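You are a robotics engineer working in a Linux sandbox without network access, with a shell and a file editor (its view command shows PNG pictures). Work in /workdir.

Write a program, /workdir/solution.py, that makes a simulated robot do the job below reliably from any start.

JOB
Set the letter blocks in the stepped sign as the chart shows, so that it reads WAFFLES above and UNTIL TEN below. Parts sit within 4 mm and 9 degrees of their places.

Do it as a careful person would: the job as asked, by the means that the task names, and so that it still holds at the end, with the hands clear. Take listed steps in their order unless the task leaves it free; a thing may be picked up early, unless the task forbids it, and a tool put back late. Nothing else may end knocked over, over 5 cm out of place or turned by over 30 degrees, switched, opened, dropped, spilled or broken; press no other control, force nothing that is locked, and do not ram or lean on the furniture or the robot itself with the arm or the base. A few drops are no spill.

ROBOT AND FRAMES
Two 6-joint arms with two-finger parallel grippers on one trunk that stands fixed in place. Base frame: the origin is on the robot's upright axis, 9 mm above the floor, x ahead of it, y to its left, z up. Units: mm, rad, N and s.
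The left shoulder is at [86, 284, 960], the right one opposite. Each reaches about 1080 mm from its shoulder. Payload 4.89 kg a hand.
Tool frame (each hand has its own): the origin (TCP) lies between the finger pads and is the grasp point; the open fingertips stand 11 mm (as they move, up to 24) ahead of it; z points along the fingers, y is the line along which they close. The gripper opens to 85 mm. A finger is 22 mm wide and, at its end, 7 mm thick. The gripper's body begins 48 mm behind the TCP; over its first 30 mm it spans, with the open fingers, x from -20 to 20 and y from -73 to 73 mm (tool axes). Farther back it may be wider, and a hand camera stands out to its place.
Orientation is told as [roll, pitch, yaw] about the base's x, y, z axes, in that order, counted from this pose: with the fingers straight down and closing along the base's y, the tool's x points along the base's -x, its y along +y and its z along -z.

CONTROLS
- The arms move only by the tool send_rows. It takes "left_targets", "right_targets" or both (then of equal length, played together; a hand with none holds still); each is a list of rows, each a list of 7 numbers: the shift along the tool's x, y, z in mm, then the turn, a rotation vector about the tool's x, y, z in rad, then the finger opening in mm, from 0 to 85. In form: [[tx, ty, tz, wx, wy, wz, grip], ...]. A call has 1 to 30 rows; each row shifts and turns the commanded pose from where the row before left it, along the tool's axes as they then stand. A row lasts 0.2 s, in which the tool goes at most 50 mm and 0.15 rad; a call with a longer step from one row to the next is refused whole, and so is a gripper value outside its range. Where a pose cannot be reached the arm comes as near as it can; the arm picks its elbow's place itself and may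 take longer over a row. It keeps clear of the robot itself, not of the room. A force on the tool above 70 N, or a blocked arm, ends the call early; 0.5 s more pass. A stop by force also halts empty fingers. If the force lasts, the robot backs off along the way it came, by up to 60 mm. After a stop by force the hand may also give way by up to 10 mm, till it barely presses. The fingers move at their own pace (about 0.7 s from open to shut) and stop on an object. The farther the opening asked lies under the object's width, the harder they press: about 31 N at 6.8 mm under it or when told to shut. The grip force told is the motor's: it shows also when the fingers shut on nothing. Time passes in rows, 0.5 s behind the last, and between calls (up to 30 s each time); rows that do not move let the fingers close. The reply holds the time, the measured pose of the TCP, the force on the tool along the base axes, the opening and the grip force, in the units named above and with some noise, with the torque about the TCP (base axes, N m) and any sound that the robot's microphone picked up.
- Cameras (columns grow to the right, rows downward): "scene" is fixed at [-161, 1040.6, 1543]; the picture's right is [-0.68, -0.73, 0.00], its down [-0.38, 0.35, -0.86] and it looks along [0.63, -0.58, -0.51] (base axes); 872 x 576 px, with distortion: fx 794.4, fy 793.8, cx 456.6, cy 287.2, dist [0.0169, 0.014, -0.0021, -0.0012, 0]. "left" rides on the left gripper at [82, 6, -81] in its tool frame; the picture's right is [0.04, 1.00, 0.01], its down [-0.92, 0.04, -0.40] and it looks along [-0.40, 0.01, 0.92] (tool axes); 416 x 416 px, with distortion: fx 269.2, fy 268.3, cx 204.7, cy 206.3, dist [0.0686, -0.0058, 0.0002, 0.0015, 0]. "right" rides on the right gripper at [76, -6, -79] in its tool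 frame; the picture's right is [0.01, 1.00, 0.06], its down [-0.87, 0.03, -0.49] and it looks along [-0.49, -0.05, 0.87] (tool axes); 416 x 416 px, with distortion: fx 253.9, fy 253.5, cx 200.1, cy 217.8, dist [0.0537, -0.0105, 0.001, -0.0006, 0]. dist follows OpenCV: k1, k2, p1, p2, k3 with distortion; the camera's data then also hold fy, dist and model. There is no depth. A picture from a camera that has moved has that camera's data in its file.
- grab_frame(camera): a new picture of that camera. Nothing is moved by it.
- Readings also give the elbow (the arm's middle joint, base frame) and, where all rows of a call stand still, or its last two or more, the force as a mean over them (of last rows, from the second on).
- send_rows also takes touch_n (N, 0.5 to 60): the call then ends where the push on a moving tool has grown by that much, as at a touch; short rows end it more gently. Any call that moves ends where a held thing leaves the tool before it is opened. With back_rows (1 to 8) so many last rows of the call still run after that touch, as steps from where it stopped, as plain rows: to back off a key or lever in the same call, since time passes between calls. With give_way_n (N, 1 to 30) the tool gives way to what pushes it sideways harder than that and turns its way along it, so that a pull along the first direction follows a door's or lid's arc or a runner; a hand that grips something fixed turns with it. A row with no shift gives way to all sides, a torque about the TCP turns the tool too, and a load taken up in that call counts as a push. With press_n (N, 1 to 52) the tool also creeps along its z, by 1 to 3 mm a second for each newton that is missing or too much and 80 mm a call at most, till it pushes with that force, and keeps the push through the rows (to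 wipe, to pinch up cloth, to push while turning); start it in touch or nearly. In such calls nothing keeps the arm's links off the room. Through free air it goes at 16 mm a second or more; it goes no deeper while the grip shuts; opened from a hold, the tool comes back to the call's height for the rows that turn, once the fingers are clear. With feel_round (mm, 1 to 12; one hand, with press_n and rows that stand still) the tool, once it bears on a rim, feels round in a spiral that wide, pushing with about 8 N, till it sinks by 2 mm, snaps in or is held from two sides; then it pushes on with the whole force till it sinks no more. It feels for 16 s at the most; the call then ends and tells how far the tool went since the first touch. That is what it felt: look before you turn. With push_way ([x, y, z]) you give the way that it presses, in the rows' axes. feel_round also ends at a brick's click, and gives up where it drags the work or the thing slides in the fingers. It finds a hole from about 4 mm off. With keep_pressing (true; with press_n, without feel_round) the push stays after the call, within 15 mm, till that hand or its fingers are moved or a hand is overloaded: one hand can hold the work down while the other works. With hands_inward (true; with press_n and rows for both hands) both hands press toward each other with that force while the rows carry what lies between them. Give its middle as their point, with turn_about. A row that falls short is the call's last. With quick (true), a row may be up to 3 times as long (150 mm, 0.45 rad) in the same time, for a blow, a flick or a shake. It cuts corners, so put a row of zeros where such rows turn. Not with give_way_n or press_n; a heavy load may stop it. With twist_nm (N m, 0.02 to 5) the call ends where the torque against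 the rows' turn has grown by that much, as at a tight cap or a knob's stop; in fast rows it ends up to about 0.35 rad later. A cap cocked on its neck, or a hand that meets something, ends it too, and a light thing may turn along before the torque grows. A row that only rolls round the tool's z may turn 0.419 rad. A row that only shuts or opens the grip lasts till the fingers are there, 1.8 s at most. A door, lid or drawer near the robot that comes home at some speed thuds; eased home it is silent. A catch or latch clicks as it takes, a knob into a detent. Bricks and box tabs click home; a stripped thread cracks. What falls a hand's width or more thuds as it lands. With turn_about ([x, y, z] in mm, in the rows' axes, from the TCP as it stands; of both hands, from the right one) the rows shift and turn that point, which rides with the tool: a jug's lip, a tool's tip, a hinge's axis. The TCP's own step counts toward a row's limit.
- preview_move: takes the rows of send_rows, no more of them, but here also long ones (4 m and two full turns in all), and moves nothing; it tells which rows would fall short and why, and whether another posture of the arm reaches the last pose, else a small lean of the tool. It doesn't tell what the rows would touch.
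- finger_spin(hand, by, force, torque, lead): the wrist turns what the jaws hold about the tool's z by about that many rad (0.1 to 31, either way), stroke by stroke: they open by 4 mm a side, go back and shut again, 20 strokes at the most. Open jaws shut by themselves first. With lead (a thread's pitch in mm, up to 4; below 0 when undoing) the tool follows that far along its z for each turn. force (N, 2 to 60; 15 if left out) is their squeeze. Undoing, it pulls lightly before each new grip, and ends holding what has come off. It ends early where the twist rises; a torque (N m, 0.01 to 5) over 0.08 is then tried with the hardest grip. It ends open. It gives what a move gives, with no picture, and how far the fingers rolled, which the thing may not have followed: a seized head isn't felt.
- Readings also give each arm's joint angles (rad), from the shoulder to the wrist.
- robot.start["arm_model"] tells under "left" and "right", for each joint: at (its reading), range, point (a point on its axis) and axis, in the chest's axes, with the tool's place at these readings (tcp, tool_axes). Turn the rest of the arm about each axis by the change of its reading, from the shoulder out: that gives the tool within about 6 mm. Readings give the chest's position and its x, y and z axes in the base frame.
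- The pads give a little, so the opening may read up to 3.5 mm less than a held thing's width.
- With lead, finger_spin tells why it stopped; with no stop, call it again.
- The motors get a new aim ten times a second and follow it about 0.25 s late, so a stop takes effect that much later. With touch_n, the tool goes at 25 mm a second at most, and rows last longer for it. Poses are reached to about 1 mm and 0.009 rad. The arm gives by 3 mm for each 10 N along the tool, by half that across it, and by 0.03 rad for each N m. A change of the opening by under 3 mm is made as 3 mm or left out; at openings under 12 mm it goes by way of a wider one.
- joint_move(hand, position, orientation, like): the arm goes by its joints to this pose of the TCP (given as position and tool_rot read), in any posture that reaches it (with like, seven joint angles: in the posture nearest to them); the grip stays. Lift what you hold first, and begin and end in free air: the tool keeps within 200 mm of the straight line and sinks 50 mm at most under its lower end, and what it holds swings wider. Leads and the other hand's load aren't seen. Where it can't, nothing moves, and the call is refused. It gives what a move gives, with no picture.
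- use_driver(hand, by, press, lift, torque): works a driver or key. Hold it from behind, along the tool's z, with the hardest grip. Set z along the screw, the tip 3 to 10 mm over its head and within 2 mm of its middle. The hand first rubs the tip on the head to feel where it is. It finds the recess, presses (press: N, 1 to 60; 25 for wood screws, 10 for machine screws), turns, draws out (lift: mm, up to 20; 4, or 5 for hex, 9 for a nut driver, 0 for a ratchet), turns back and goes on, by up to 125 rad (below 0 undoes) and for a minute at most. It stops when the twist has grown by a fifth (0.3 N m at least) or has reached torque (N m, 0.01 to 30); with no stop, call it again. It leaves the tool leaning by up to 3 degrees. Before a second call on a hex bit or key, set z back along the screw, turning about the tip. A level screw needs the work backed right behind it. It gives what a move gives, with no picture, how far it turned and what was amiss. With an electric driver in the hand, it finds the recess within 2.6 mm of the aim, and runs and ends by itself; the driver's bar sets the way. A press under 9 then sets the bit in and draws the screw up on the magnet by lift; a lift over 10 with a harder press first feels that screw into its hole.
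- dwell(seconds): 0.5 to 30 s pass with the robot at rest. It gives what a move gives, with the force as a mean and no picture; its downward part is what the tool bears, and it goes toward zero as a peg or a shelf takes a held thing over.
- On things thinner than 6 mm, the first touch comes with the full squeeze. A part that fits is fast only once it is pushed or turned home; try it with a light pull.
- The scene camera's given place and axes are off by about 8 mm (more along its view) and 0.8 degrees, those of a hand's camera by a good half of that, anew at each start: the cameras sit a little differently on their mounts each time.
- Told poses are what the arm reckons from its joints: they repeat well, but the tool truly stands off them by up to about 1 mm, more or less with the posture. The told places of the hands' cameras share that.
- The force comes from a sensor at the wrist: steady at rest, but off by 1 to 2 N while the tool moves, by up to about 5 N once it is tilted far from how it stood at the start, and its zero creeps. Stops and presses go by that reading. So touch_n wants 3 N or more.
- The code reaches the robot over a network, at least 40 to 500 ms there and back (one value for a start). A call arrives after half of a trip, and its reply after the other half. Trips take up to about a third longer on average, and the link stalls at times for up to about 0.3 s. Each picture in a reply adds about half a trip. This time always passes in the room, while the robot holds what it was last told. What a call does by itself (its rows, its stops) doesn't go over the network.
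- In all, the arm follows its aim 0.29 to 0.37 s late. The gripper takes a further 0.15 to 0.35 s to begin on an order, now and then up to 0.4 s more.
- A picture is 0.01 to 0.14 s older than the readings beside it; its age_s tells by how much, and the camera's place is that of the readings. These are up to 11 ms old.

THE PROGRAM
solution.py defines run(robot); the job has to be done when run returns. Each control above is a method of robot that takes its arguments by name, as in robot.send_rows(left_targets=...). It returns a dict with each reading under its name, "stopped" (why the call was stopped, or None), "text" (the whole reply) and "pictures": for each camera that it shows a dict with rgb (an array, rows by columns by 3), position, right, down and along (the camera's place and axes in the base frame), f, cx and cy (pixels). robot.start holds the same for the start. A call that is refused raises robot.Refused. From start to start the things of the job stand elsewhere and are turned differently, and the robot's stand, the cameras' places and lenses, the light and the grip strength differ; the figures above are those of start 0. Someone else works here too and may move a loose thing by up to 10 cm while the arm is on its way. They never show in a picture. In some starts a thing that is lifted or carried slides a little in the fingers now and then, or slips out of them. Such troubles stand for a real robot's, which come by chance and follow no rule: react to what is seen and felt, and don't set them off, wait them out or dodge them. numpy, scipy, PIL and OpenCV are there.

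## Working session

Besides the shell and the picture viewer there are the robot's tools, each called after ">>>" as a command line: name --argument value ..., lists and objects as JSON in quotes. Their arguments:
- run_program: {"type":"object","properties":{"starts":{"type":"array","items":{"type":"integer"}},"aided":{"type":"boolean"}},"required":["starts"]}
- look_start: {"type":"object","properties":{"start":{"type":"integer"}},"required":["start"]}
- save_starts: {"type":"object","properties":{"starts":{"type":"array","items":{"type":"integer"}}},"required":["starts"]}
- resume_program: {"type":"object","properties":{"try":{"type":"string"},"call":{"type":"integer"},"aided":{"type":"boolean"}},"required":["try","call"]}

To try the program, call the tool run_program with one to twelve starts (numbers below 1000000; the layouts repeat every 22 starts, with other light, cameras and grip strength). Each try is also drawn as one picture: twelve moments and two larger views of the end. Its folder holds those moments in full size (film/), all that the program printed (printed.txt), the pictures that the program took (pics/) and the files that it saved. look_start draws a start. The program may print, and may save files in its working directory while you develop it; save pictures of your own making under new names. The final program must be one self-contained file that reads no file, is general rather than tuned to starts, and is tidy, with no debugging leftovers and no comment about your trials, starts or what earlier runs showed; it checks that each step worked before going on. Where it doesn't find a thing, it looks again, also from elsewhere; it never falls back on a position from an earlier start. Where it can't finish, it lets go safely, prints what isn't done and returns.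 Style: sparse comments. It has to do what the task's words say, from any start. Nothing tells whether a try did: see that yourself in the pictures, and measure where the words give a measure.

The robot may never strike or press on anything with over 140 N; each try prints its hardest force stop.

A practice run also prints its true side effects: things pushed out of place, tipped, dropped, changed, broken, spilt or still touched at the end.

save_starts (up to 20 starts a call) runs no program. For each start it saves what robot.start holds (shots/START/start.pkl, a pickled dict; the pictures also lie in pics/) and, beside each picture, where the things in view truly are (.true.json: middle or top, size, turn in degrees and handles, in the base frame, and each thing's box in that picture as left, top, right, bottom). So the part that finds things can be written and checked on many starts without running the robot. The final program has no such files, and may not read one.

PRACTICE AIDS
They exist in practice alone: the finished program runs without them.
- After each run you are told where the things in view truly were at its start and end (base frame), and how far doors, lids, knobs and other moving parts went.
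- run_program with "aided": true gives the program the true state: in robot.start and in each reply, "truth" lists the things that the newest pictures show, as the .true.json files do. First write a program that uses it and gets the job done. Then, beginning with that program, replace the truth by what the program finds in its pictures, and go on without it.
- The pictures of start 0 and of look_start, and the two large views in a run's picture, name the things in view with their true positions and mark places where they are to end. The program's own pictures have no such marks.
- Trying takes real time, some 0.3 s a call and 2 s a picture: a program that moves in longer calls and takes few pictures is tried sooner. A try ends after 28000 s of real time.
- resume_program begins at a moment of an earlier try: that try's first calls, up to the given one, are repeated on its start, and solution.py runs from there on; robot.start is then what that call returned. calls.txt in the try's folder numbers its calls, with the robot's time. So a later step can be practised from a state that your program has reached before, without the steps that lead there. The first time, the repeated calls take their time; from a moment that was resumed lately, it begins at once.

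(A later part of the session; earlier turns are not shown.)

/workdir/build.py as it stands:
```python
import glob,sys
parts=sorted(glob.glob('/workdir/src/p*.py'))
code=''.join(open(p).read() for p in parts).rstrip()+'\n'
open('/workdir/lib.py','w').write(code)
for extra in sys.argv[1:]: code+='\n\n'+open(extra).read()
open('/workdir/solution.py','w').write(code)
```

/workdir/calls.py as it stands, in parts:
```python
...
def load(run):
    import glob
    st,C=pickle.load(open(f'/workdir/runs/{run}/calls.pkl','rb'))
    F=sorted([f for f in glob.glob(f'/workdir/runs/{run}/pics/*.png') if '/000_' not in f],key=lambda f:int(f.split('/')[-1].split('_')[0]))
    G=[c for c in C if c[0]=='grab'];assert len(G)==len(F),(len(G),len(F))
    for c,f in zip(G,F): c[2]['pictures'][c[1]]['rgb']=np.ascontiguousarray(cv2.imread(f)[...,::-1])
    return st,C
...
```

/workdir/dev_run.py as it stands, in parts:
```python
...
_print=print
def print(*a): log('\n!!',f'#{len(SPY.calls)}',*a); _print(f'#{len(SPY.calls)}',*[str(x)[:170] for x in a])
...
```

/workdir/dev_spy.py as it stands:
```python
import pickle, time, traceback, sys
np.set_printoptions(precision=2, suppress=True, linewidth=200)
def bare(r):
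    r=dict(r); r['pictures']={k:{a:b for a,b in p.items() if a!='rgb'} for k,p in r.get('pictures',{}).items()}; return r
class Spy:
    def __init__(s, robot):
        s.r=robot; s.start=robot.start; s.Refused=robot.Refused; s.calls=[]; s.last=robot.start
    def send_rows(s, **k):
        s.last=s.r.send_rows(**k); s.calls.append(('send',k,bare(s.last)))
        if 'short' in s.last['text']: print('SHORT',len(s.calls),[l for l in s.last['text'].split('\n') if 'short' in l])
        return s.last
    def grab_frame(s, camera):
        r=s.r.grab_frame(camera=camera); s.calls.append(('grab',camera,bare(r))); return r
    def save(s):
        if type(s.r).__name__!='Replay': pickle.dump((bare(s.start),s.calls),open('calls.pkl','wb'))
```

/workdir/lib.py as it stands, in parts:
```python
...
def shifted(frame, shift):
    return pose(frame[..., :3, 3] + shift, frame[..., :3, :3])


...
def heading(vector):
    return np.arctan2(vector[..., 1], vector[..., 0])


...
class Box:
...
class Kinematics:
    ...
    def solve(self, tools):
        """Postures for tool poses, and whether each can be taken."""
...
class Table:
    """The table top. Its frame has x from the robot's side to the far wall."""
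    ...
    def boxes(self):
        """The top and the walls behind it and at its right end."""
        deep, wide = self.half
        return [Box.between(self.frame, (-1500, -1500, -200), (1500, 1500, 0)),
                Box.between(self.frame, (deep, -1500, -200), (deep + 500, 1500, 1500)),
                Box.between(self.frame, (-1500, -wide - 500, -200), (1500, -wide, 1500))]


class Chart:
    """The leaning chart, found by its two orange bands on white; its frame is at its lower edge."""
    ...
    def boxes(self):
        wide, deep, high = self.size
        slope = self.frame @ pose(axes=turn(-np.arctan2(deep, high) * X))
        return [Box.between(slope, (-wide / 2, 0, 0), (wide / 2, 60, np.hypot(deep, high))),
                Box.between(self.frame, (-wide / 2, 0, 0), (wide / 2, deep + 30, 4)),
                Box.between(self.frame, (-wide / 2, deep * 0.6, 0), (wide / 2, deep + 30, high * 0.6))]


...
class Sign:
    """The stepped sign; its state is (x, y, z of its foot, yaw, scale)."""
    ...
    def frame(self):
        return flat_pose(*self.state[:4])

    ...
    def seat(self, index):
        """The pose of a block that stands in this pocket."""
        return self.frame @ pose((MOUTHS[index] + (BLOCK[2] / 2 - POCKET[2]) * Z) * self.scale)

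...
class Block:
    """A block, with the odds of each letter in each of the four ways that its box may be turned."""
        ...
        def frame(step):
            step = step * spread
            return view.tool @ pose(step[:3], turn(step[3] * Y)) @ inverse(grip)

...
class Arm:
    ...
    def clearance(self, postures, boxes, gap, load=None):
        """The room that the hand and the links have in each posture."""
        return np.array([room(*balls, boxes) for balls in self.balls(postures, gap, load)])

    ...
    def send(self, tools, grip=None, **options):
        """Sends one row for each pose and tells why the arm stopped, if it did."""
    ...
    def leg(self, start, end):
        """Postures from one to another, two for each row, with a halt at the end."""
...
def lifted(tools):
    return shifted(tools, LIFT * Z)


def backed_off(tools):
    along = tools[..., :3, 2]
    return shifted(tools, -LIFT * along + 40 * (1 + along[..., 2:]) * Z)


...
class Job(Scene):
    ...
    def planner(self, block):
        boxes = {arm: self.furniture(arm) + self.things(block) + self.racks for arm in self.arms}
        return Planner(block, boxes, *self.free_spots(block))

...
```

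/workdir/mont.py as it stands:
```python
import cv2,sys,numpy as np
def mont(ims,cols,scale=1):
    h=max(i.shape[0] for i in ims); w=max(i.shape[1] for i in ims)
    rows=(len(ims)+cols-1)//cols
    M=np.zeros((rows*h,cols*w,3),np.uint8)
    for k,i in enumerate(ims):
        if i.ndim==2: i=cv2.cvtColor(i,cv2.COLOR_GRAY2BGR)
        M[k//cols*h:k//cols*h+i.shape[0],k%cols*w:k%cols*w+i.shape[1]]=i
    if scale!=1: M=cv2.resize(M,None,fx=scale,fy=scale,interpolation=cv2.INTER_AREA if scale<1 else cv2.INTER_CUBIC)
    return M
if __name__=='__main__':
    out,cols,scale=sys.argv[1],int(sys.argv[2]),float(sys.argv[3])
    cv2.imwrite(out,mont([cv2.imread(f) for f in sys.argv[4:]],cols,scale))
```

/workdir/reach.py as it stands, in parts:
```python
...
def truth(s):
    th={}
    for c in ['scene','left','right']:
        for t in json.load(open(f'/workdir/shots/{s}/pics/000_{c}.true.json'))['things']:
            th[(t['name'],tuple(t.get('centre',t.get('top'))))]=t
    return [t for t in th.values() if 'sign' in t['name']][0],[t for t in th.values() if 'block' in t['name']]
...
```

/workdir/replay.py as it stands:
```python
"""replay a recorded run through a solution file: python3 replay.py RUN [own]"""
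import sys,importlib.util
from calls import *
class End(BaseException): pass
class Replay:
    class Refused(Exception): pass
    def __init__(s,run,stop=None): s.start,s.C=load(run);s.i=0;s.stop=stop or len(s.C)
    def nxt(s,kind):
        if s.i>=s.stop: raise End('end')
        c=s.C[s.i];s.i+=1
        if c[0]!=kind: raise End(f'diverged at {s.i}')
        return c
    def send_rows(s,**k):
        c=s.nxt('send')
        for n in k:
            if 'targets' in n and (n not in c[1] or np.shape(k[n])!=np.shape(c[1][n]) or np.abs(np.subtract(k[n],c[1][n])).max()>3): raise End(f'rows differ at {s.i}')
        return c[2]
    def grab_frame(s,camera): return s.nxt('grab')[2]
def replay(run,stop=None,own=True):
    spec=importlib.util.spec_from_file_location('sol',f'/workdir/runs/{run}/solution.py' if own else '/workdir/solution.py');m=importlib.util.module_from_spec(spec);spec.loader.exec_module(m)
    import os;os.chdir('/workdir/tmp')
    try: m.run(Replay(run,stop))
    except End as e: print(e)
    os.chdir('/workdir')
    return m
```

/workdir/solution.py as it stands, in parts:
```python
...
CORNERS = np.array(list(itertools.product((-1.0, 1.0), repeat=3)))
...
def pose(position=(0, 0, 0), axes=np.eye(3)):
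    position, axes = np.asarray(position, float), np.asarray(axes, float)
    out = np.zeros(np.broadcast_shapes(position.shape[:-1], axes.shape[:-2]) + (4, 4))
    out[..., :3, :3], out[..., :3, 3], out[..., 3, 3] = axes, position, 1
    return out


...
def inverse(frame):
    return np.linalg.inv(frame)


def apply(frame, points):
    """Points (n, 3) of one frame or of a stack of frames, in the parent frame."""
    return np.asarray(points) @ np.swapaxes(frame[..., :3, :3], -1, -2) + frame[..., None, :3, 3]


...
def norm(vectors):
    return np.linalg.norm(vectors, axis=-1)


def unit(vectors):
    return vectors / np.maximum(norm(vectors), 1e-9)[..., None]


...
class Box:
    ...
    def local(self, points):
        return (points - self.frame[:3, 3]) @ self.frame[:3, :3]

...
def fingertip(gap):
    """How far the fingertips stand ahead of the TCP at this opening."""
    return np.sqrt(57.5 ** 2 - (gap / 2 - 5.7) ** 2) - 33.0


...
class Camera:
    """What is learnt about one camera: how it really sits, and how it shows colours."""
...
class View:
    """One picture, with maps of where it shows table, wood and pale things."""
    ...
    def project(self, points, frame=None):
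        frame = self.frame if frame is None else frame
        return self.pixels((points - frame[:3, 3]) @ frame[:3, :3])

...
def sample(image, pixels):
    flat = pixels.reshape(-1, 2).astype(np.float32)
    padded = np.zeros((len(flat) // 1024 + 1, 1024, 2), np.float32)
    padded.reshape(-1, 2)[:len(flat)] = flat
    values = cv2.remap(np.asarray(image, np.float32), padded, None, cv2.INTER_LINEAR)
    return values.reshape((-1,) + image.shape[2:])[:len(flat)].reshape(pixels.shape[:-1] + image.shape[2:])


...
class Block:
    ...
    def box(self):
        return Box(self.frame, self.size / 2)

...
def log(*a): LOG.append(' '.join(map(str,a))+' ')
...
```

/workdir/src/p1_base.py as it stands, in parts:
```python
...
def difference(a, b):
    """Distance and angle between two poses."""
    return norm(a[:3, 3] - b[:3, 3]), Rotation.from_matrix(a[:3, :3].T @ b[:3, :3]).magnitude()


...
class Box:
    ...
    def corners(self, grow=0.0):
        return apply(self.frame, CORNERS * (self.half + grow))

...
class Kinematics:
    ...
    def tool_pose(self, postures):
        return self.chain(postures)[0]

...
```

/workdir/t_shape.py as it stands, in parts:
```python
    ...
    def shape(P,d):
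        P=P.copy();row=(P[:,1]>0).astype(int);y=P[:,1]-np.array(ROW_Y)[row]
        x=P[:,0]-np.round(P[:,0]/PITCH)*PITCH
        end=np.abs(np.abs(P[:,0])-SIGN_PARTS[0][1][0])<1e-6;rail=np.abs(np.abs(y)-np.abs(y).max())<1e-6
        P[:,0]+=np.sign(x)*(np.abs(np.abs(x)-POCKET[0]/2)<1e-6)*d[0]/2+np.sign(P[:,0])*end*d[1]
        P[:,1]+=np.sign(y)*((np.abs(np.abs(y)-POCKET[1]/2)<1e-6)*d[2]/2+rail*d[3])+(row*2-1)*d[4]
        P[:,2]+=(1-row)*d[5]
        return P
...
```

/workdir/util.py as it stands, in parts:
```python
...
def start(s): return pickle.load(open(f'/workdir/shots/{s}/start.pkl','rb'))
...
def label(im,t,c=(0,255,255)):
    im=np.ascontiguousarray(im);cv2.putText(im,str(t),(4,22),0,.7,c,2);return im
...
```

View /workdir/tmp/m.png

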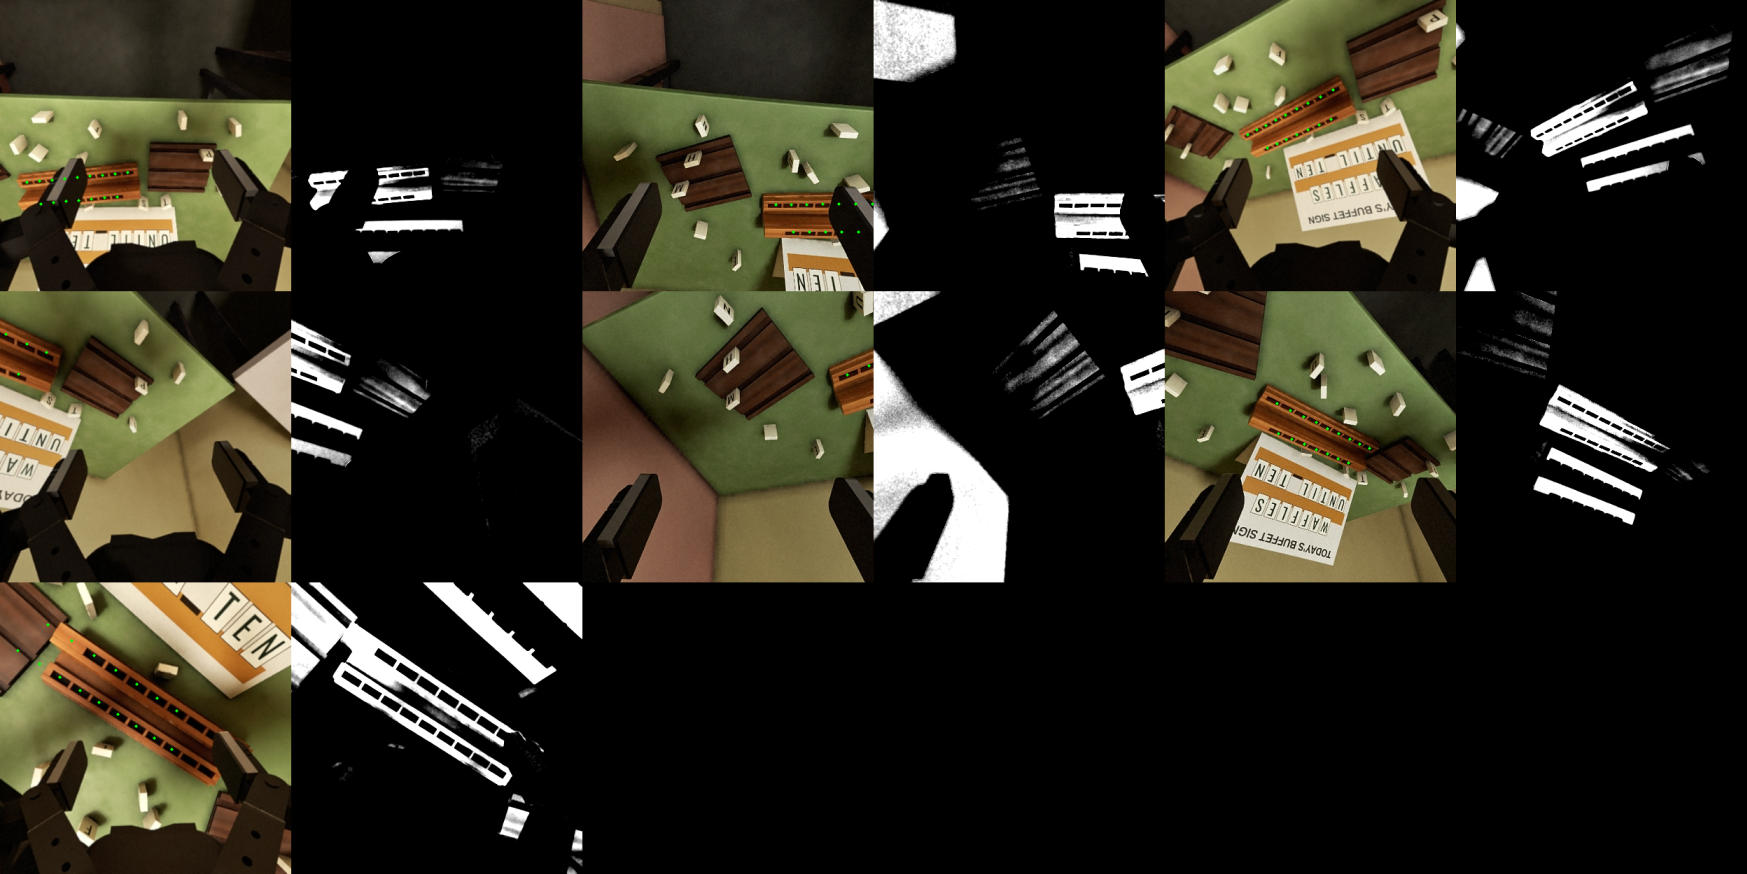

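```bash
cd /workdir && cat > t_r14.py <<'E'
from replay import *
import pickle
m=replay('013_start14',72)
j=m.job
def bare(o,drop=()): return {k:v for k,v in o.__dict__.items() if k not in drop}
S=dict(table=bare(j.table),chart=bare(j.chart,['views']),sign=j.sign.state,racks=[(r.frame,r.half) for r in j.racks],blocks=[(b.frame,b.size,b.odds) for b in j.loose])
os=__import__('os');os.makedirs('scenes',exist_ok=True)
pickle.dump(S,open('scenes/14.pkl','wb'))
E
python3 t_r14.py 2>/dev/null
cat > scene.py <<'E'
import pickle,glob
from util import *
import lib
from lib import *
lib.log=lambda *a:None
class Stub:
    class Refused(Exception): pass
    def __init__(s,n): s.start=start(n)
    def grab_frame(s,camera): return {'pictures':{camera:s.start['pictures'][camera]}}
def job(n):
    S=pickle.load(open(f'/workdir/scenes/{n}.pkl','rb'))
    j=Job(Stub(n%22))
    j.table=Table.__new__(Table);j.table.__dict__=S['table'];j.chart=Chart.__new__(Chart);j.chart.__dict__=S['chart']
    j.sign=Sign(S['sign']);j.racks=[Box(*r) for r in S['racks']]
    for f,s,o in S['blocks']:
        b=Block(f,s);b.odds=o;j.loose.append(b)
    return j
E
python3 - <<'E'
from scene import *
j=job(14)
print(j.chart.frame[:3,3],np.degrees(heading(j.chart.frame[:3,0])),j.chart.size, j.sign.state)
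import json
for t in json.load(open('shots/14/pics/000_scene.true.json'))['things']:
    if 'block' not in t['name']: print(t)
for i in (0,1,2,3,4,6,7,8):
    j.seated[i]=Block(j.sign.seat(i),j.loose[0].size)
P=j.planner(j.loose[0])
for i in (9,10,11):
  for arm in j.arms:
    G=P.grips[P.grip_costs==0];T=j.sign.seat(i)@G
    for g,t in zip(G,T):
        out=[]
        for p in (t,shifted(t,25*Z),lifted(t),shifted(t,-25*t[:3,2]),backed_off(t)):
            q,f=arm.shape.solve(p[None]);c=arm.clearance(q,P.boxes[arm],23)[:,0]
            out.append(f'{q[0,2]:.2f} {c[0]:5.1f} {c[1]:5.1f}' if f[0] else '       x        ')
        if 'x' not in out[0]: print(i,arm.name[0],f'{np.degrees(np.arcsin(g[0,2])):5.0f} {g[1,1]:2.0f}',' | '.join(out))
E
```

```text
end
[1051.324   93.648  737.413] -90.48929543408423 [395.6  142.6  246.56] [911.448  76.221 737.413  -1.689   0.989]
{'name': 'stepped sign', 'centre': [911.0, 76.0, 768.0], 'size': [356.0, 99.0, 61.0], 'yaw': -97.0, 'tilt': 0, 'foot_top_z': [737.0, 799.0], 'box': [337, 228, 506, 328]}
9 l    53  1 0.19  18.4  40.0 |        x         |        x         |        x         |        x        
9 l    53 -1 0.19  18.4  40.0 |        x         |        x         |        x         |        x        
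9 l    45  1 0.25  17.4  40.0 | 0.19  40.0  40.0 |        x         | 0.16  35.1  40.0 |        x        
9 l    45 -1 0.25  17.4  40.0 | 0.19  40.0  40.0 |        x         | 0.16  35.1  40.0 |        x        
9 l    38  1 0.26  16.5  40.0 | 0.20  40.0  40.0 |        x         | 0.19  36.3  40.0 |        x        
9 l    38 -1 0.26  16.5  40.0 | 0.20  40.0  40.0 |        x         | 0.19  36.3  40.0 |        x        
9 l    30  1 0.25  15.7  40.0 | 0.18  40.0  40.0 |        x         | 0.18  37.4  40.0 |        x        
9 l    30 -1 0.25  15.7  40.0 | 0.18  40.0  40.0 |        x         | 0.18  37.4  40.0 |        x        
9 l    22  1 0.22  15.0  40.0 |        x         |        x         |        x         |        x        
9 l    22 -1 0.22  15.0  40.0 |        x         |        x         |        x         |        x        
10 l    60  1 0.21   2.9  40.0 | 0.18  19.1  40.0 |        x         |        x         |        x        
10 l    60 -1 0.21  19.4  40.0 | 0.18  40.0  40.0 |        x         |        x         |        x        
10 l    53  1 0.28  14.1  40.0 | 0.24  34.0  40.0 |        x         | 0.21  33.6  40.0 |        x        
10 l    53 -1 0.28  18.4  40.0 | 0.24  40.0  40.0 |        x         | 0.21  33.6  40.0 |        x        
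10 l    45  1 0.29  17.4  40.0 | 0.25  40.0  40.0 |        x         | 0.24  35.1  40.0 |        x        
10 l    45 -1 0.29  17.4  40.0 | 0.25  40.0  40.0 |        x         | 0.24  35.1  40.0 |        x        
10 l    38  1 0.28  16.5  40.0 | 0.23  40.0  40.0 |        x         | 0.23  36.3  40.0 |        x        
10 l    38 -1 0.28  16.5  40.0 | 0.23  40.0  40.0 |        x         | 0.23  36.3  40.0 |        x        
10 l    30  1 0.25  15.7  40.0 | 0.17  40.0  40.0 |        x         | 0.19  37.4  40.0 |        x        
10 l    30 -1 0.25  15.7  40.0 | 0.17  40.0  40.0 |        x         | 0.19  37.4  40.0 |        x        
10 l    22  1 0.18  15.0  40.0 |        x         |        x         |        x         |        x        
10 l    22 -1 0.18  15.0  40.0 |        x         |        x         |        x         |        x        
11 l    60  1 0.29 -16.0  40.0 | 0.26   9.0  40.0 | 0.18  40.0  40.0 | 0.24  -0.1  40.0 |        x        
11 l    60 -1 0.29  19.4  40.0 | 0.26  40.0  40.0 | 0.18  40.0  40.0 | 0.24  31.9  40.0 |        x        
11 l    53  1 0.31   0.5  40.0 | 0.28  25.5  40.0 | 0.19  40.0  40.0 | 0.28  17.8  40.0 |        x        
11 l    53 -1 0.31  18.4  40.0 | 0.28  40.0  40.0 | 0.19  40.0  40.0 | 0.28  33.6  40.0 |        x        
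11 l    45  1 0.31  16.9  40.0 | 0.26  40.0  40.0 |        x         | 0.27  35.1  40.0 |        x        
11 l    45 -1 0.31  17.4  40.0 | 0.26  40.0  40.0 |        x         | 0.27  35.1  40.0 |        x        
11 l    38  1 0.27  16.5  40.0 | 0.22  40.0  40.0 |        x         | 0.24  36.3  40.0 |        x        
11 l    38 -1 0.27  16.5  40.0 | 0.22  40.0  40.0 |        x         | 0.24  36.3  40.0 |        x        
11 l    30  1 0.21  15.7  40.0 |        x         |        x         |        x         |        x        
11 l    30 -1 0.21  15.7  40.0 |        x         |        x         |        x         |        x        
```

```bash
cd /workdir && python3 - <<'E'
from util import *
for s in (14,36,58,1004,13,1003,2,1014,20,1010,0,22,1012,16,1006,21,1011,11,33,1001):
    g,b=truth(s);print(s,s%22,g['centre'],g['size'],g['yaw'],[(t['name'][7],t['centre'],t['tilt']) for t in b if t['tilt']>5 or t['foot_top_z'][0]>g['foot_top_z'][0]+3])
E
grep -l preview *.py runs/*/solution.py | head; ls
```

```text
14 14 [911.0, 76.0, 768.0] [356.0, 99.0, 61.0] -97.0 [('t', [756.0, 520.0, 743.0], 90)]
36 14 [911.0, 76.0, 768.0] [356.0, 99.0, 61.0] -97.0 [('t', [750.0, 518.0, 743.0], 90)]
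58 14 [911.0, 76.0, 768.0] [356.0, 99.0, 61.0] -97.0 [('t', [748.0, 524.0, 743.0], 90)]
1004 14 [911.0, 76.0, 768.0] [356.0, 99.0, 61.0] -97.0 [('t', [758.0, 524.0, 743.0], 90)]
13 13 [885.0, 32.0, 762.0] [355.0, 99.0, 61.0] 4.0 []
1003 13 [885.0, 32.0, 762.0] [355.0, 99.0, 61.0] 4.0 []
2 2 [889.0, 14.0, 763.0] [349.0, 97.0, 60.0] 87.0 []
1014 2 [889.0, 14.0, 763.0] [349.0, 97.0, 60.0] 87.0 []
20 20 [923.0, 188.0, 762.0] [332.0, 92.0, 57.0] 118.0 []
1010 20 [923.0, 188.0, 762.0] [332.0, 92.0, 57.0] 118.0 []
0 0 [874.0, 208.0, 760.0] [334.0, 93.0, 57.0] 101.0 []
22 0 [874.0, 208.0, 760.0] [334.0, 93.0, 57.0] 101.0 []
1012 0 [874.0, 208.0, 760.0] [334.0, 93.0, 57.0] 101.0 []
16 16 [895.0, 195.0, 770.0] [336.0, 93.0, 58.0] -83.0 []
1006 16 [895.0, 195.0, 770.0] [336.0, 93.0, 58.0] -83.0 []
21 21 [898.0, 211.0, 773.0] [337.0, 94.0, 58.0] -71.0 []
1011 21 [898.0, 211.0, 773.0] [337.0, 94.0, 58.0] -71.0 []
11 11 [844.0, 198.0, 771.0] [350.0, 97.0, 60.0] -74.0 [('u', [780.0, -90.0, 770.0], 0)]
33 11 [844.0, 198.0, 771.0] [350.0, 97.0, 60.0] -74.0 [('u', [780.0, -90.0, 770.0], 0)]
1001 11 [844.0, 198.0, 771.0] [350.0, 97.0, 60.0] -74.0 [('u', [780.0, -90.0, 770.0], 0)]
runs/005_start1/solution.py
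build.py
calls.py
dev_fine.py
dev_run.py
dev_spy.py
dev_survey.py
dev_tol.py
lib.py
mont.py
pics
prep.py
reach.py
replay.py
runs
scene.py
scenes
shots
solution.py
src
start0
stub.py
t1.py
t_ba.py
t_blocks.py
t_cal.py
t_cmd.py
t_col.py
t_col2.py
t_crop.py
t_font.py
t_r14.py
t_rack.py
t_read.py
t_room.py
t_route.py
t_self.py
t_shape.py
t_show.py
t_sign0.py
t_track.py
tmp
util.py
```

```bash
cd /workdir && cat > dev_elbow.py <<'E'
def run(robot):
    global SPY
    SPY=Spy(robot);a=Arm(SPY,'left')
    p=a.posture
    def go(q):
        P=a.leg(a.posture,q);T=a.shape.tool_pose(P);t=SPY.last['time'];s=a.send(list(T[1::2]))
        _print(q[2],s,(a.tool-T[-1])[:3,3],difference(a.tool,T[-1])[1].round(3),SPY.last['left_joint angles'][3],round(SPY.last['time']-t,1),len(T)//2)
    for e in (0.6,0.3,0.2,0.15,0.12,0.1,0.08,0.06,0.04,0.0):
        go(np.array([0.35,1.25-e/2,e,0,0,0]))
E
python3 build.py dev_spy.py dev_elbow.py
```

```text
(no output)
```

>>> run_program --starts '[14]' --aided true

```text
start 14: the program crashed; ended at 3 s after 2 calls; force stops 0; side effects: none; picture: runs/014_start14/film.png
truly, at the start (base frame, mm): stepped sign middle [911.0, 76.0, 768.0], turned -97.0 degrees; letter n block middle [904.0, 301.0, 761.0], turned 64.0 degrees; letter f block middle [932.0, 512.0, 761.0], turned 12.0 degrees; letter s block middle [642.0, 531.0, 761.0], turned 1.0 degrees; letter f block middle [916.0, 349.0, 761.0], turned 1.0 degrees; letter l block middle [741.0, 246.0, 761.0], turned 45.0 degrees; letter w block middle [682.0, 152.0, 761.0], turned 23.0 degrees; letter t block middle [756.0, 520.0, 743.0], turned 53.0 degrees; letter t block middle [759.0, 189.0, 761.0], turned 65.0 degrees; letter a block middle [647.0, -257.0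, 761.0], turned 120.0 degrees; letter n block middle [639.0, -174.0, 761.0], turned -115.0 degrees; letter l block middle [770.0, 126.0, 761.0], turned 118.0 degrees; letter e block middle [799.0, -13.0, 761.0], turned 136.0 degrees; letter i block middle [644.0, 60.0, 761.0], turned -117.0 degrees; letter u block middle [1033.0, -166.0, 761.0], turned 15.0 degrees; letter e block middle [921.0, -140.0, 761.0], turned 174.0 degrees
truly, at the end (base frame, mm): stepped sign middle [911.0, 76.0, 768.0], turned -97.0 degrees; letter n block middle [904.0, 301.0, 761.0], turned 64.0 degrees; letter f block middle [932.0, 512.0, 761.0], turned 12.0 degrees; letter s block middle [642.0, 531.0, 761.0], turned 1.0 degrees; letter f block middle [916.0, 349.0, 761.0], turned 1.0 degrees; letter l block middle [741.0, 246.0, 761.0], turned 45.0 degrees; letter w block middle [682.0, 152.0, 761.0], turned 23.0 degrees; letter t block middle [756.0, 520.0, 743.0], turned 53.0 degrees; letter t block middle [759.0, 189.0, 761.0], turned 65.0 degrees; letter a block middle [647.0, -257.0, 761.0], turned 120.0 degrees; letter n block middle [639.0, -174.0, 761.0], turned -115.0 degrees; letter l block middle [770.0, 126.0, 761.0], turned 118.0 degrees; letter e block middle [799.0, -13.0, 761.0], turned 136.0 degrees; letter u block middle [1033.0, -166.0, 761.0], turned 15.0 degrees; letter e block middle [921.0, -140.0, 761.0], turned 174.0 degrees; letter h block middle [754.0, -275.0, 767.0], turned -45.0 degrees
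Traceback (most recent call last):
  File "solution.py", line 1672, in run
    go(np.array([0.35,1.25-e/2,e,0,0,0]))
    ~~^^^^^^^^^^^^^^^^^^^^^^^^^^^^^^^^^^^
  File "solution.py", line 1670, in go
    _print(q[2],s,(a.tool-T[-1])[:3,3],difference(a.tool,T[-1])[1].round(3),SPY.last['left_joint angles'][3],round(SPY.last['time']-t,1),len(T)//2)
    ^^^^^^
NameError: name '_print' is not defined. Did you mean: 'print'?
```

```bash
cd /workdir && python3 calls.py 013_start14 346 354 | cut -c1-170; python3 - <<'E'
from calls import *
st,C=load('013_start14')
ims=[]
for i in range(316,356):
    k,a,r=C[i-1]
    if k=='grab' and a=='left': ims.append(label(cv2.resize(r['pictures'][a]['rgb'][90:330,125:285,::-1],None,fx=2,fy=2,interpolation=cv2.INTER_CUBIC),i))
cv2.imwrite('tmp/m.png',np.hstack(ims))
E
```

```text
346 l 2 [ 0.58  0.65 36.31] 23.0  773.2 [914.9 349.6 818.3] [-0.003  0.     0.016] [-0.9  0.4  0.3] 22.8 
347 l 6 [-0.2  -0.59 28.92] 23.0 {'touch_n': 6} 775.0 [914.9 349.  789. ] [0.003 0.007 0.015] [-1.   0.3  0.1] 22.8 
348 l 2 [ 0. -0.  0.] 0.0  776.5 [914.8 349.  788.8] [0.003 0.007 0.015] [-0.9  0.2  0.4] 12.0 
349 l 3 [  0.45   0.19 -65.  ] 0.0  777.8 [914.3 348.8 853.4] [0.003 0.003 0.016] [-0.5  0.3 -0.4] 12.0 
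350 l 21 [293.96   0.36  -0.72] 0.0  782.7 [704.8  33.8 854.2] [0.004 0.004 2.094] [-0.6  0.5  0.1] 12.0 
351 grab left
352 l 23 [-0.52 -0.32 73.38] 0.0 {'touch_n': 4} 786.8 [704.6  34.  793.4] [-0.005  0.     2.093] [-0.5  0.5  0.5] 12.0 stopped in row 17 (left hand): the force on the too
353 l 2 [0. 0. 0.] 23.0  788.3 [704.7  34.1 793.4] [-0.005  0.     2.093] [-0.7  0.6  0.3] 22.8 
354 l 5 [ -0.  -0. -65.] 23.0  790.0 [704.7  34.  858.6] [-0.005 -0.003  2.094] [-0.7  0.7 -0.3] 22.8 
```

View /workdir/tmp/m.png

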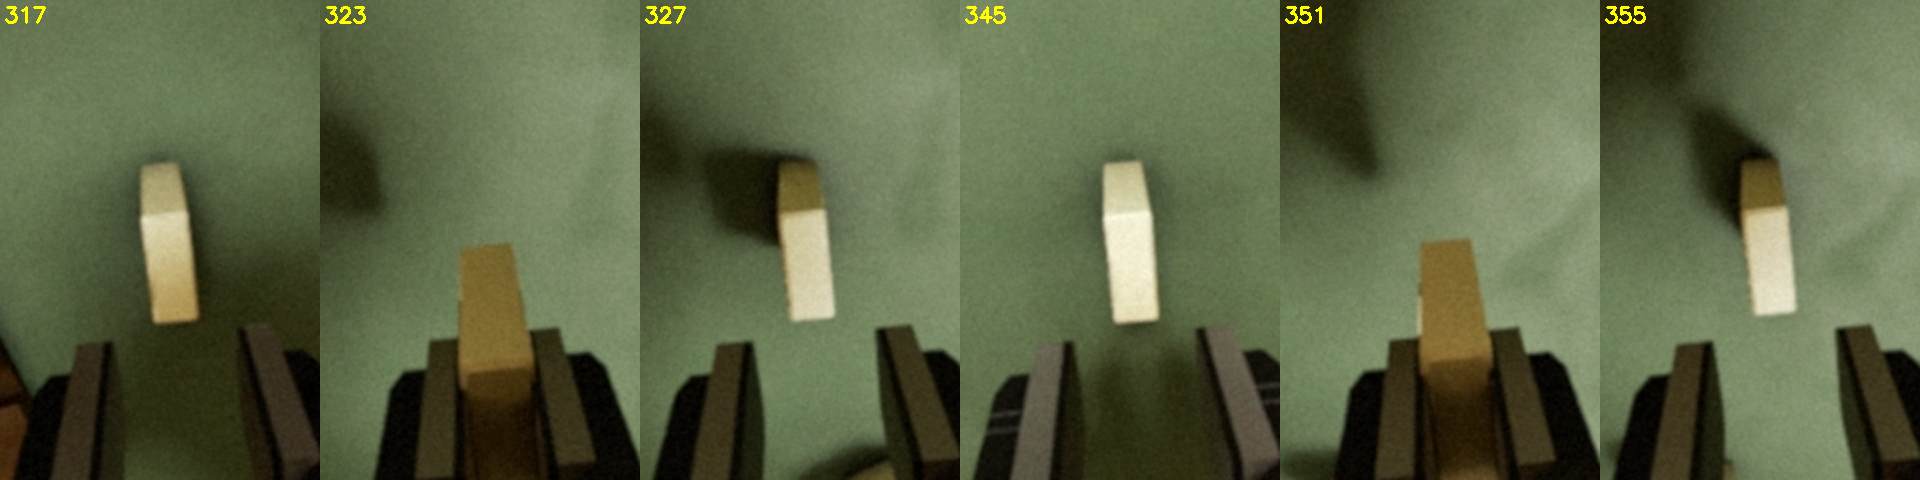

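```bash
cd /workdir && cat > t_heldcol.py <<'E'
from replay import *
import importlib.util,os
run=sys.argv[1]
spec=importlib.util.spec_from_file_location('sol',f'/workdir/runs/{run}/solution.py');m=importlib.util.module_from_spec(spec);spec.loader.exec_module(m)
f=m.Block.held;out=[];R=Replay(run)
def held(s,view,grip,gap):
    g=f(s,view,grip,gap)
    c=view.camera
    out.append(dict(i=R.i,pic=R.C[R.i-1][2]['pictures'][R.C[R.i-1][1]],cam=(c.correction,c.table,c.white),tool=view.tool,grip=grip,after=g,gap=gap,size=s.size));return g
m.Block.held=held
os.chdir('tmp')
try: m.run(R)
except End as e: print(e)
pickle.dump(out,open(f'held_{run}.pkl','wb'));print(len(out))
E
(for r in 013_start1 013_start14; do python3 t_heldcol.py $r 2>/dev/null| tail -1; done) & (for r in 013_start6 013_start12; do python3 t_heldcol.py $r 2>/dev/null | tail -1; done); wait
cat > t_held.py <<'E'
from scene import *
rows=[];ims=[]
for f in sorted(glob.glob('tmp/held_*.pkl')):
  for h in pickle.load(open(f,'rb')):
    c=Camera();c.correction,c.table,c.white=h['cam'];v=View(h['pic'],c,h['tool'],h['gap'])
    b=Block(h['tool']@inverse(h['after']),h['size']);half,eye=b.size/2,b.box.local(v.eye);gap=h['gap']
    fingers = [Box(v.tool @ pose((0, side * (gap / 2 + 6.2), fingertip(gap) - 30)), (11, 5, 30)) for side in (1, -1)]
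    ax=np.argmax(np.abs(h['grip'][:3,1]));res=[]
    for p,q in itertools.combinations(CORNERS,2):
        if (p!=q).sum()==1 and p[ax]!=q[ax] and (p*eye>half)[p==q].any():
            W=apply(b.frame,np.linspace(p*half,q*half,11)[2:-2]);P=v.project(W);n=unit(P[-1]-P[0])[::-1]*[1,-1];n*=np.sign(n[1])
            o=np.arange(-13,13.1,.5);pr=np.log(sample(v.rgb,P[:,None]+o[:,None]*n).mean(0)+15);s=norm(pr[4:]-pr[:-4]);o=o[2:-2]
            near=np.abs(o)<=1.5
            res.append((P[:,1].mean(),o[near][s[near].argmax()],s[near].max(),o[s.argmax()],s.max()))
    res.sort()
    if min(r[2]/r[4] for r in res[:2])<0.6: print(f[-11:-4],h['i'],round(gap),' | '.join('%3.0f: %4.1f %.2f %5.1f %.2f'%r for r in res)); ims.append(label(cv2.resize(v.rgb[150:350,135:275,::-1],None,fx=1.4,fy=1.4),h['i']))
    rows.append(res[:2])
print(len(rows),np.percentile(np.array(rows)[:,:,1:3],(5,25,50,75,95),axis=0).reshape(5,4))
cv2.imwrite('tmp/m.png',mont(ims,9,1))
E
python3 t_held.py
```

```text
32
34
38
31
_start1 198 12 222:  0.0 2.20   0.0 2.20 | 294:  0.0 0.13  -5.0 0.37 | 378: -0.5 0.03  -6.0 0.12
_start1 200 12 222: -0.5 3.37  -0.5 3.37 | 294:  0.0 0.16  -5.0 0.30 | 378: -1.0 0.53  -5.0 1.71
_start1 211 12 189: -0.5 1.35  -0.5 1.35 | 317:  0.5 0.10  -7.5 0.70 | 347:  0.5 0.07  -3.5 0.38
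_start1 223 12 224: -0.5 2.19  -0.5 2.19 | 298:  0.0 0.11  -5.0 0.34 | 382:  1.5 0.03  -6.0 0.23
_start1 236 12 220:  1.5 0.90   3.0 3.19 | 292: -0.5 0.13   4.5 0.79 | 375:  1.0 1.34   1.0 1.34
_start1 238 12 221: -0.5 0.03   5.5 0.05 | 294:  1.5 0.71   2.0 0.74 | 378: -1.5 0.24  -3.5 2.47
_start1 251 12 220:  0.0 0.03   6.0 0.04 | 291:  1.5 0.20   3.0 0.64 | 374: -1.5 1.79  -2.5 2.23
_start1 276 12 223:  1.0 0.37   4.0 2.30 | 296:  0.0 0.15   5.5 0.84 | 380: -0.5 2.31  -0.5 2.31
_start1 278 12 222: -1.5 0.02   6.5 0.03 | 295:  1.0 0.23   6.0 0.83 | 378:  0.5 0.52   0.5 0.52
_start1 289 12 225: -1.5 1.73  -2.0 1.76 | 300: -1.5 0.17  -8.5 0.63 | 384: -1.5 0.04  -4.5 0.81
start12 101 12 170:  0.5 0.01  12.0 0.62 | 215: -0.5 0.22   3.0 0.42 | 270:  0.0 1.66   0.0 1.66
start12 114 12 170: -1.0 0.10  12.0 1.02 | 215:  1.5 0.44   2.5 0.76 | 270: -1.0 1.88  -1.0 1.88
start12 177 12 170:  1.5 0.24   2.5 0.33 | 216:  0.0 0.20   3.5 0.43 | 270: -0.5 1.49  -0.5 1.49
start12 311 46 194: -1.5 0.01   9.0 1.33 | 250: -0.5 0.25  -8.0 0.53 | 258: -1.5 0.17  11.0 0.63
start12 335 12 170:  1.5 0.19   3.0 0.52 | 215:  0.5 0.30   4.0 0.47 | 270: -0.5 0.84  -0.5 0.84
start12 362 12 163:  1.5 2.85   1.5 2.85 | 220: -1.0 0.34   2.5 0.58 | 267:  0.0 0.75   5.0 1.56
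start12 389 12 204:  1.5 0.02  10.5 1.40 | 254:  0.5 0.49   0.5 0.49 | 333:  0.0 1.48   0.0 1.48
start12 414 12 170:  1.5 0.58   1.5 0.58 | 215:  1.5 0.12   3.5 0.77 | 270: -0.5 1.19  -0.5 1.19
start12 429 12 193: -1.5 0.01   6.5 0.01 | 256:  0.0 0.41   0.0 0.41 | 326:  0.0 1.11   0.0 1.11
start12 434 12 193:  0.0 0.01  11.0 0.02 | 256: -0.5 0.39  -0.5 0.39 | 326:  0.0 1.15   0.0 1.15
start12 448 12 171:  1.0 2.84   1.0 2.84 | 216: -0.5 0.30  12.0 0.51 | 271: -1.0 1.19  -1.0 1.19
start12 475 12 171:  0.0 2.77   0.0 2.77 | 216: -1.5 0.27  12.0 0.49 | 271: -1.5 1.00  -2.0 1.21
start12 486 12 170:  1.5 2.32   1.5 2.32 | 216: -0.5 0.31   3.0 0.70 | 270:  0.0 1.86   0.0 1.86
start12 488 12 170:  1.5 0.09  12.0 0.80 | 215:  0.0 0.16   3.5 0.70 | 270:  0.5 1.61   0.5 1.61
start14 80 12 200:  1.0 2.04   1.0 2.04 | 275: -1.5 0.13   3.5 0.48 | 342: -1.0 1.39  -1.0 1.39
start14 233 12 190: -1.5 0.11   3.5 1.38 | 279:  0.0 0.21   4.0 0.88 | 312:  0.0 0.48  11.0 0.72
start14 269 32 244: -1.5 0.21  -5.0 0.84 | 378:  1.5 0.06   3.5 0.37 | 379:  1.5 0.19   3.0 0.40
start14 297 12 189: -1.5 1.55 -11.0 1.56 | 287:  0.0 0.50  12.0 0.99 | 309: -1.0 0.84  -8.5 1.18
start14 310 12 247:  1.5 0.07 -12.0 0.39 | 337: -1.5 1.59  -1.5 1.59 | 351:  0.0 1.73  11.5 1.79
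start14 323 12 209:  1.5 0.12   3.5 0.35 | 269:  0.0 0.15   5.5 0.67 | 347: -1.5 0.43  -1.5 0.43
start14 351 12 212: -1.5 0.42  -1.5 0.42 | 274: -0.5 0.14  -4.5 0.50 | 351:  1.5 0.04 -12.0 0.33
_start6 96 12 219:  0.5 2.31   0.5 2.31 | 271: -1.5 0.41  12.0 0.79 | 327:  1.0 1.37  -2.5 2.11
_start6 138 12 245:  0.0 0.75   0.0 0.75 | 249:  0.0 0.35  -4.0 0.73 | 322: -0.5 0.96  -0.5 0.96
_start6 192 12 218:  1.0 0.01  10.0 0.03 | 269:  1.5 0.32  12.0 0.44 | 325: -1.5 0.11  -7.5 0.34
_start6 204 12 247:  1.5 1.70   2.5 2.98 | 294:  0.0 0.75   0.0 0.75 | 361:  0.0 0.50   0.0 0.50
_start6 234 12 219: -0.5 2.45  -0.5 2.45 | 272:  0.0 0.18   9.5 0.85 | 328:  0.0 1.03  -4.0 2.03
_start6 236 12 219: -0.5 2.47  -0.5 2.47 | 272:  0.0 0.23  10.5 0.78 | 328: -1.0 0.05  -4.0 1.94
_start6 260 12 217:  1.5 0.63   2.0 0.96 | 269:  0.5 0.15   4.0 0.41 | 324: -0.5 0.34   9.5 0.61
_start6 275 12 238:  1.0 0.00   4.5 0.01 | 297: -1.0 0.57  12.0 0.63 | 357: -0.5 0.35  -7.0 0.43
135 [[-1.5    0.015 -1.5    0.136]
 [-0.5    0.643 -1.     0.275]
 [ 0.5    1.914  0.     0.413]
 [ 1.5    2.431  0.5    0.582]
 [ 1.5    2.868  1.5    1.499]]
```

View /workdir/tmp/m.png

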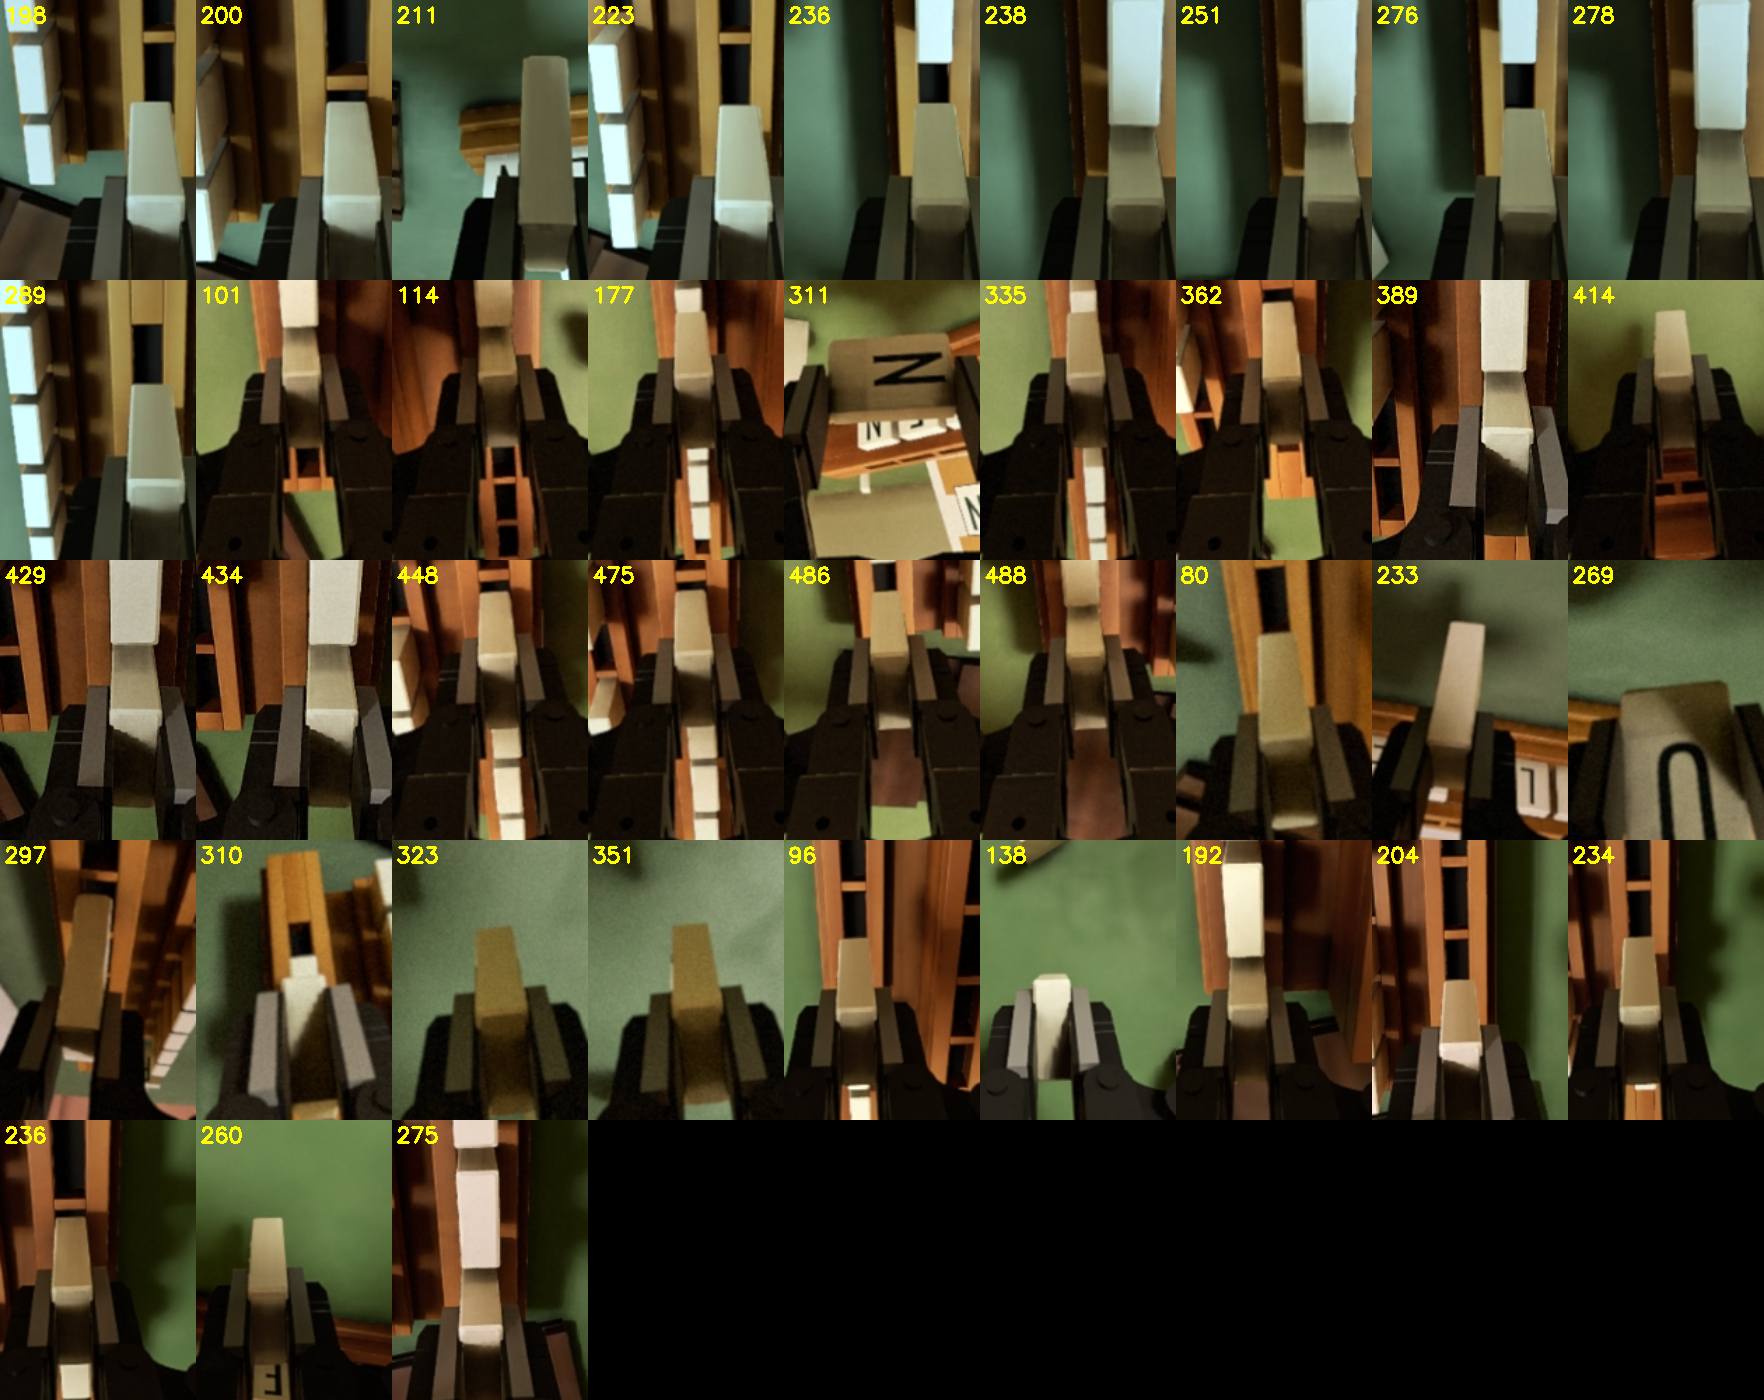

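```bash
cd /workdir && cat > t_held2.py <<'E'
from scene import *
ims=[]
for run,i in (('1',211),('1',198),('1',276),('12',311),('14',269)):
    h=[h for h in pickle.load(open(f'tmp/held_013_start{run}.pkl','rb')) if h['i']==i][0]
    c=Camera();c.correction,c.table,c.white=h['cam'];v=View(h['pic'],c,h['tool'],h['gap'])
    b=Block(h['tool']@inverse(h['after']),h['size']);P=v.project(b.box.corners())
    k=4;im=cv2.resize(np.uint8((v.rgb[...,::-1]/255)**.7*255),None,fx=k,fy=k,interpolation=cv2.INTER_CUBIC)
    for p in P: cv2.circle(im,tuple(np.int32(p*k+k/2)),2,(0,0,255),-1)
    x0,y0=np.int32(P.min(0)*k-30);x1=int(P[:,0].max()*k+30);y0=min(y0,416*k-760)
    ims.append(im[y0:y0+760,x0:x1])
cv2.imwrite('tmp/m.png',np.hstack(ims))
E
python3 t_held2.py; grep -a -E "^#(1[89]|2)[0-9]+ " runs/013_start1/log.txt | cut -c1-200
```

```text
#190 S15 l c0.0 w12 t0 tw0.0 F see 0.8 0.00 [0.38 0.  ] held [0.08 0.02 0.02] -0.001 0.74 held [-0.01 -0.26  0.  ] 0.000 0.78 in [-0.11  0.62  0.71] [ 1.96 -0.84  3.6 ] 
#203 E14 l c4.1 w12 t30 tw0.0 [697. 123.] see 1.2 0.03 [0.43 0.04] held [0.04 0.43 0.05] -0.000 0.70 down -0.0 see 0.5 0.01 [0.43 0.02] 
#215 E14 l c0.0 w12 t0 tw0.0 F see 1.1 0.01 [0.39 0.  ] held [ 0.02 -0.05  0.01] -0.000 0.72 held [ 0.03 -0.29 -0.  ] -0.001 0.79 in [-0.31 -0.11  0.87] [-0.63 -0.99  4.8 ] 
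#228 L13 l c0.0 w12 t0 tw0.0 F see 1.7 0.00 [0.38 0.  ] held [ 0.05  0.02 -0.09] -0.000 0.68 held [-0.12  0.05  0.05] -0.000 0.53 in [-0.18  0.11  0.01] [-0.86 -1.55  3.8 ] 
#241 F12 l c0.0 w12 t0 tw0.0 F see 0.6 0.00 [0.39 0.  ] held [-0.21 -0.01  0.09] -0.001 0.71 held [-0.04 -0.03 -0.03] -0.000 0.60 in [0.67 0.18 0.17] [ 0.39 -0.09  2.3 ] 
#254 F11 l c1.4 w12 t23 tw0.0 F see 1.8 0.01 [0.38 0.  ] held [-0.09 -0.05 -0.07] 0.000 0.71 held [-0.14 -0.01 -0.16] 0.001 0.69 in [0.29 0.35 0.61] [ 0.74 -1.29  4.1 ] 
#268 A10 l c0.0 w12 t0 tw0.0 F see 0.6 0.03 [0.38 0.  ] held [-0.05 -0.24 -0.08] -0.000 0.71 held [-0.09  0.05 -0.01] -0.000 0.64 in [0.75 0.06 0.21] [ 0.14 -0.75  2.4 ] 
#281 W9 l c0.0 w12 t0 tw0.0 F see 1.0 0.01 [0.39 0.  ] held [-0.14  0.02 -0.04] 0.001 0.67 held [-0.17 -0.1  -0.06] 0.002 0.67 in [ 0.18 -0.09  0.28] [ 2.82 -2.07  5.1 ] 
```

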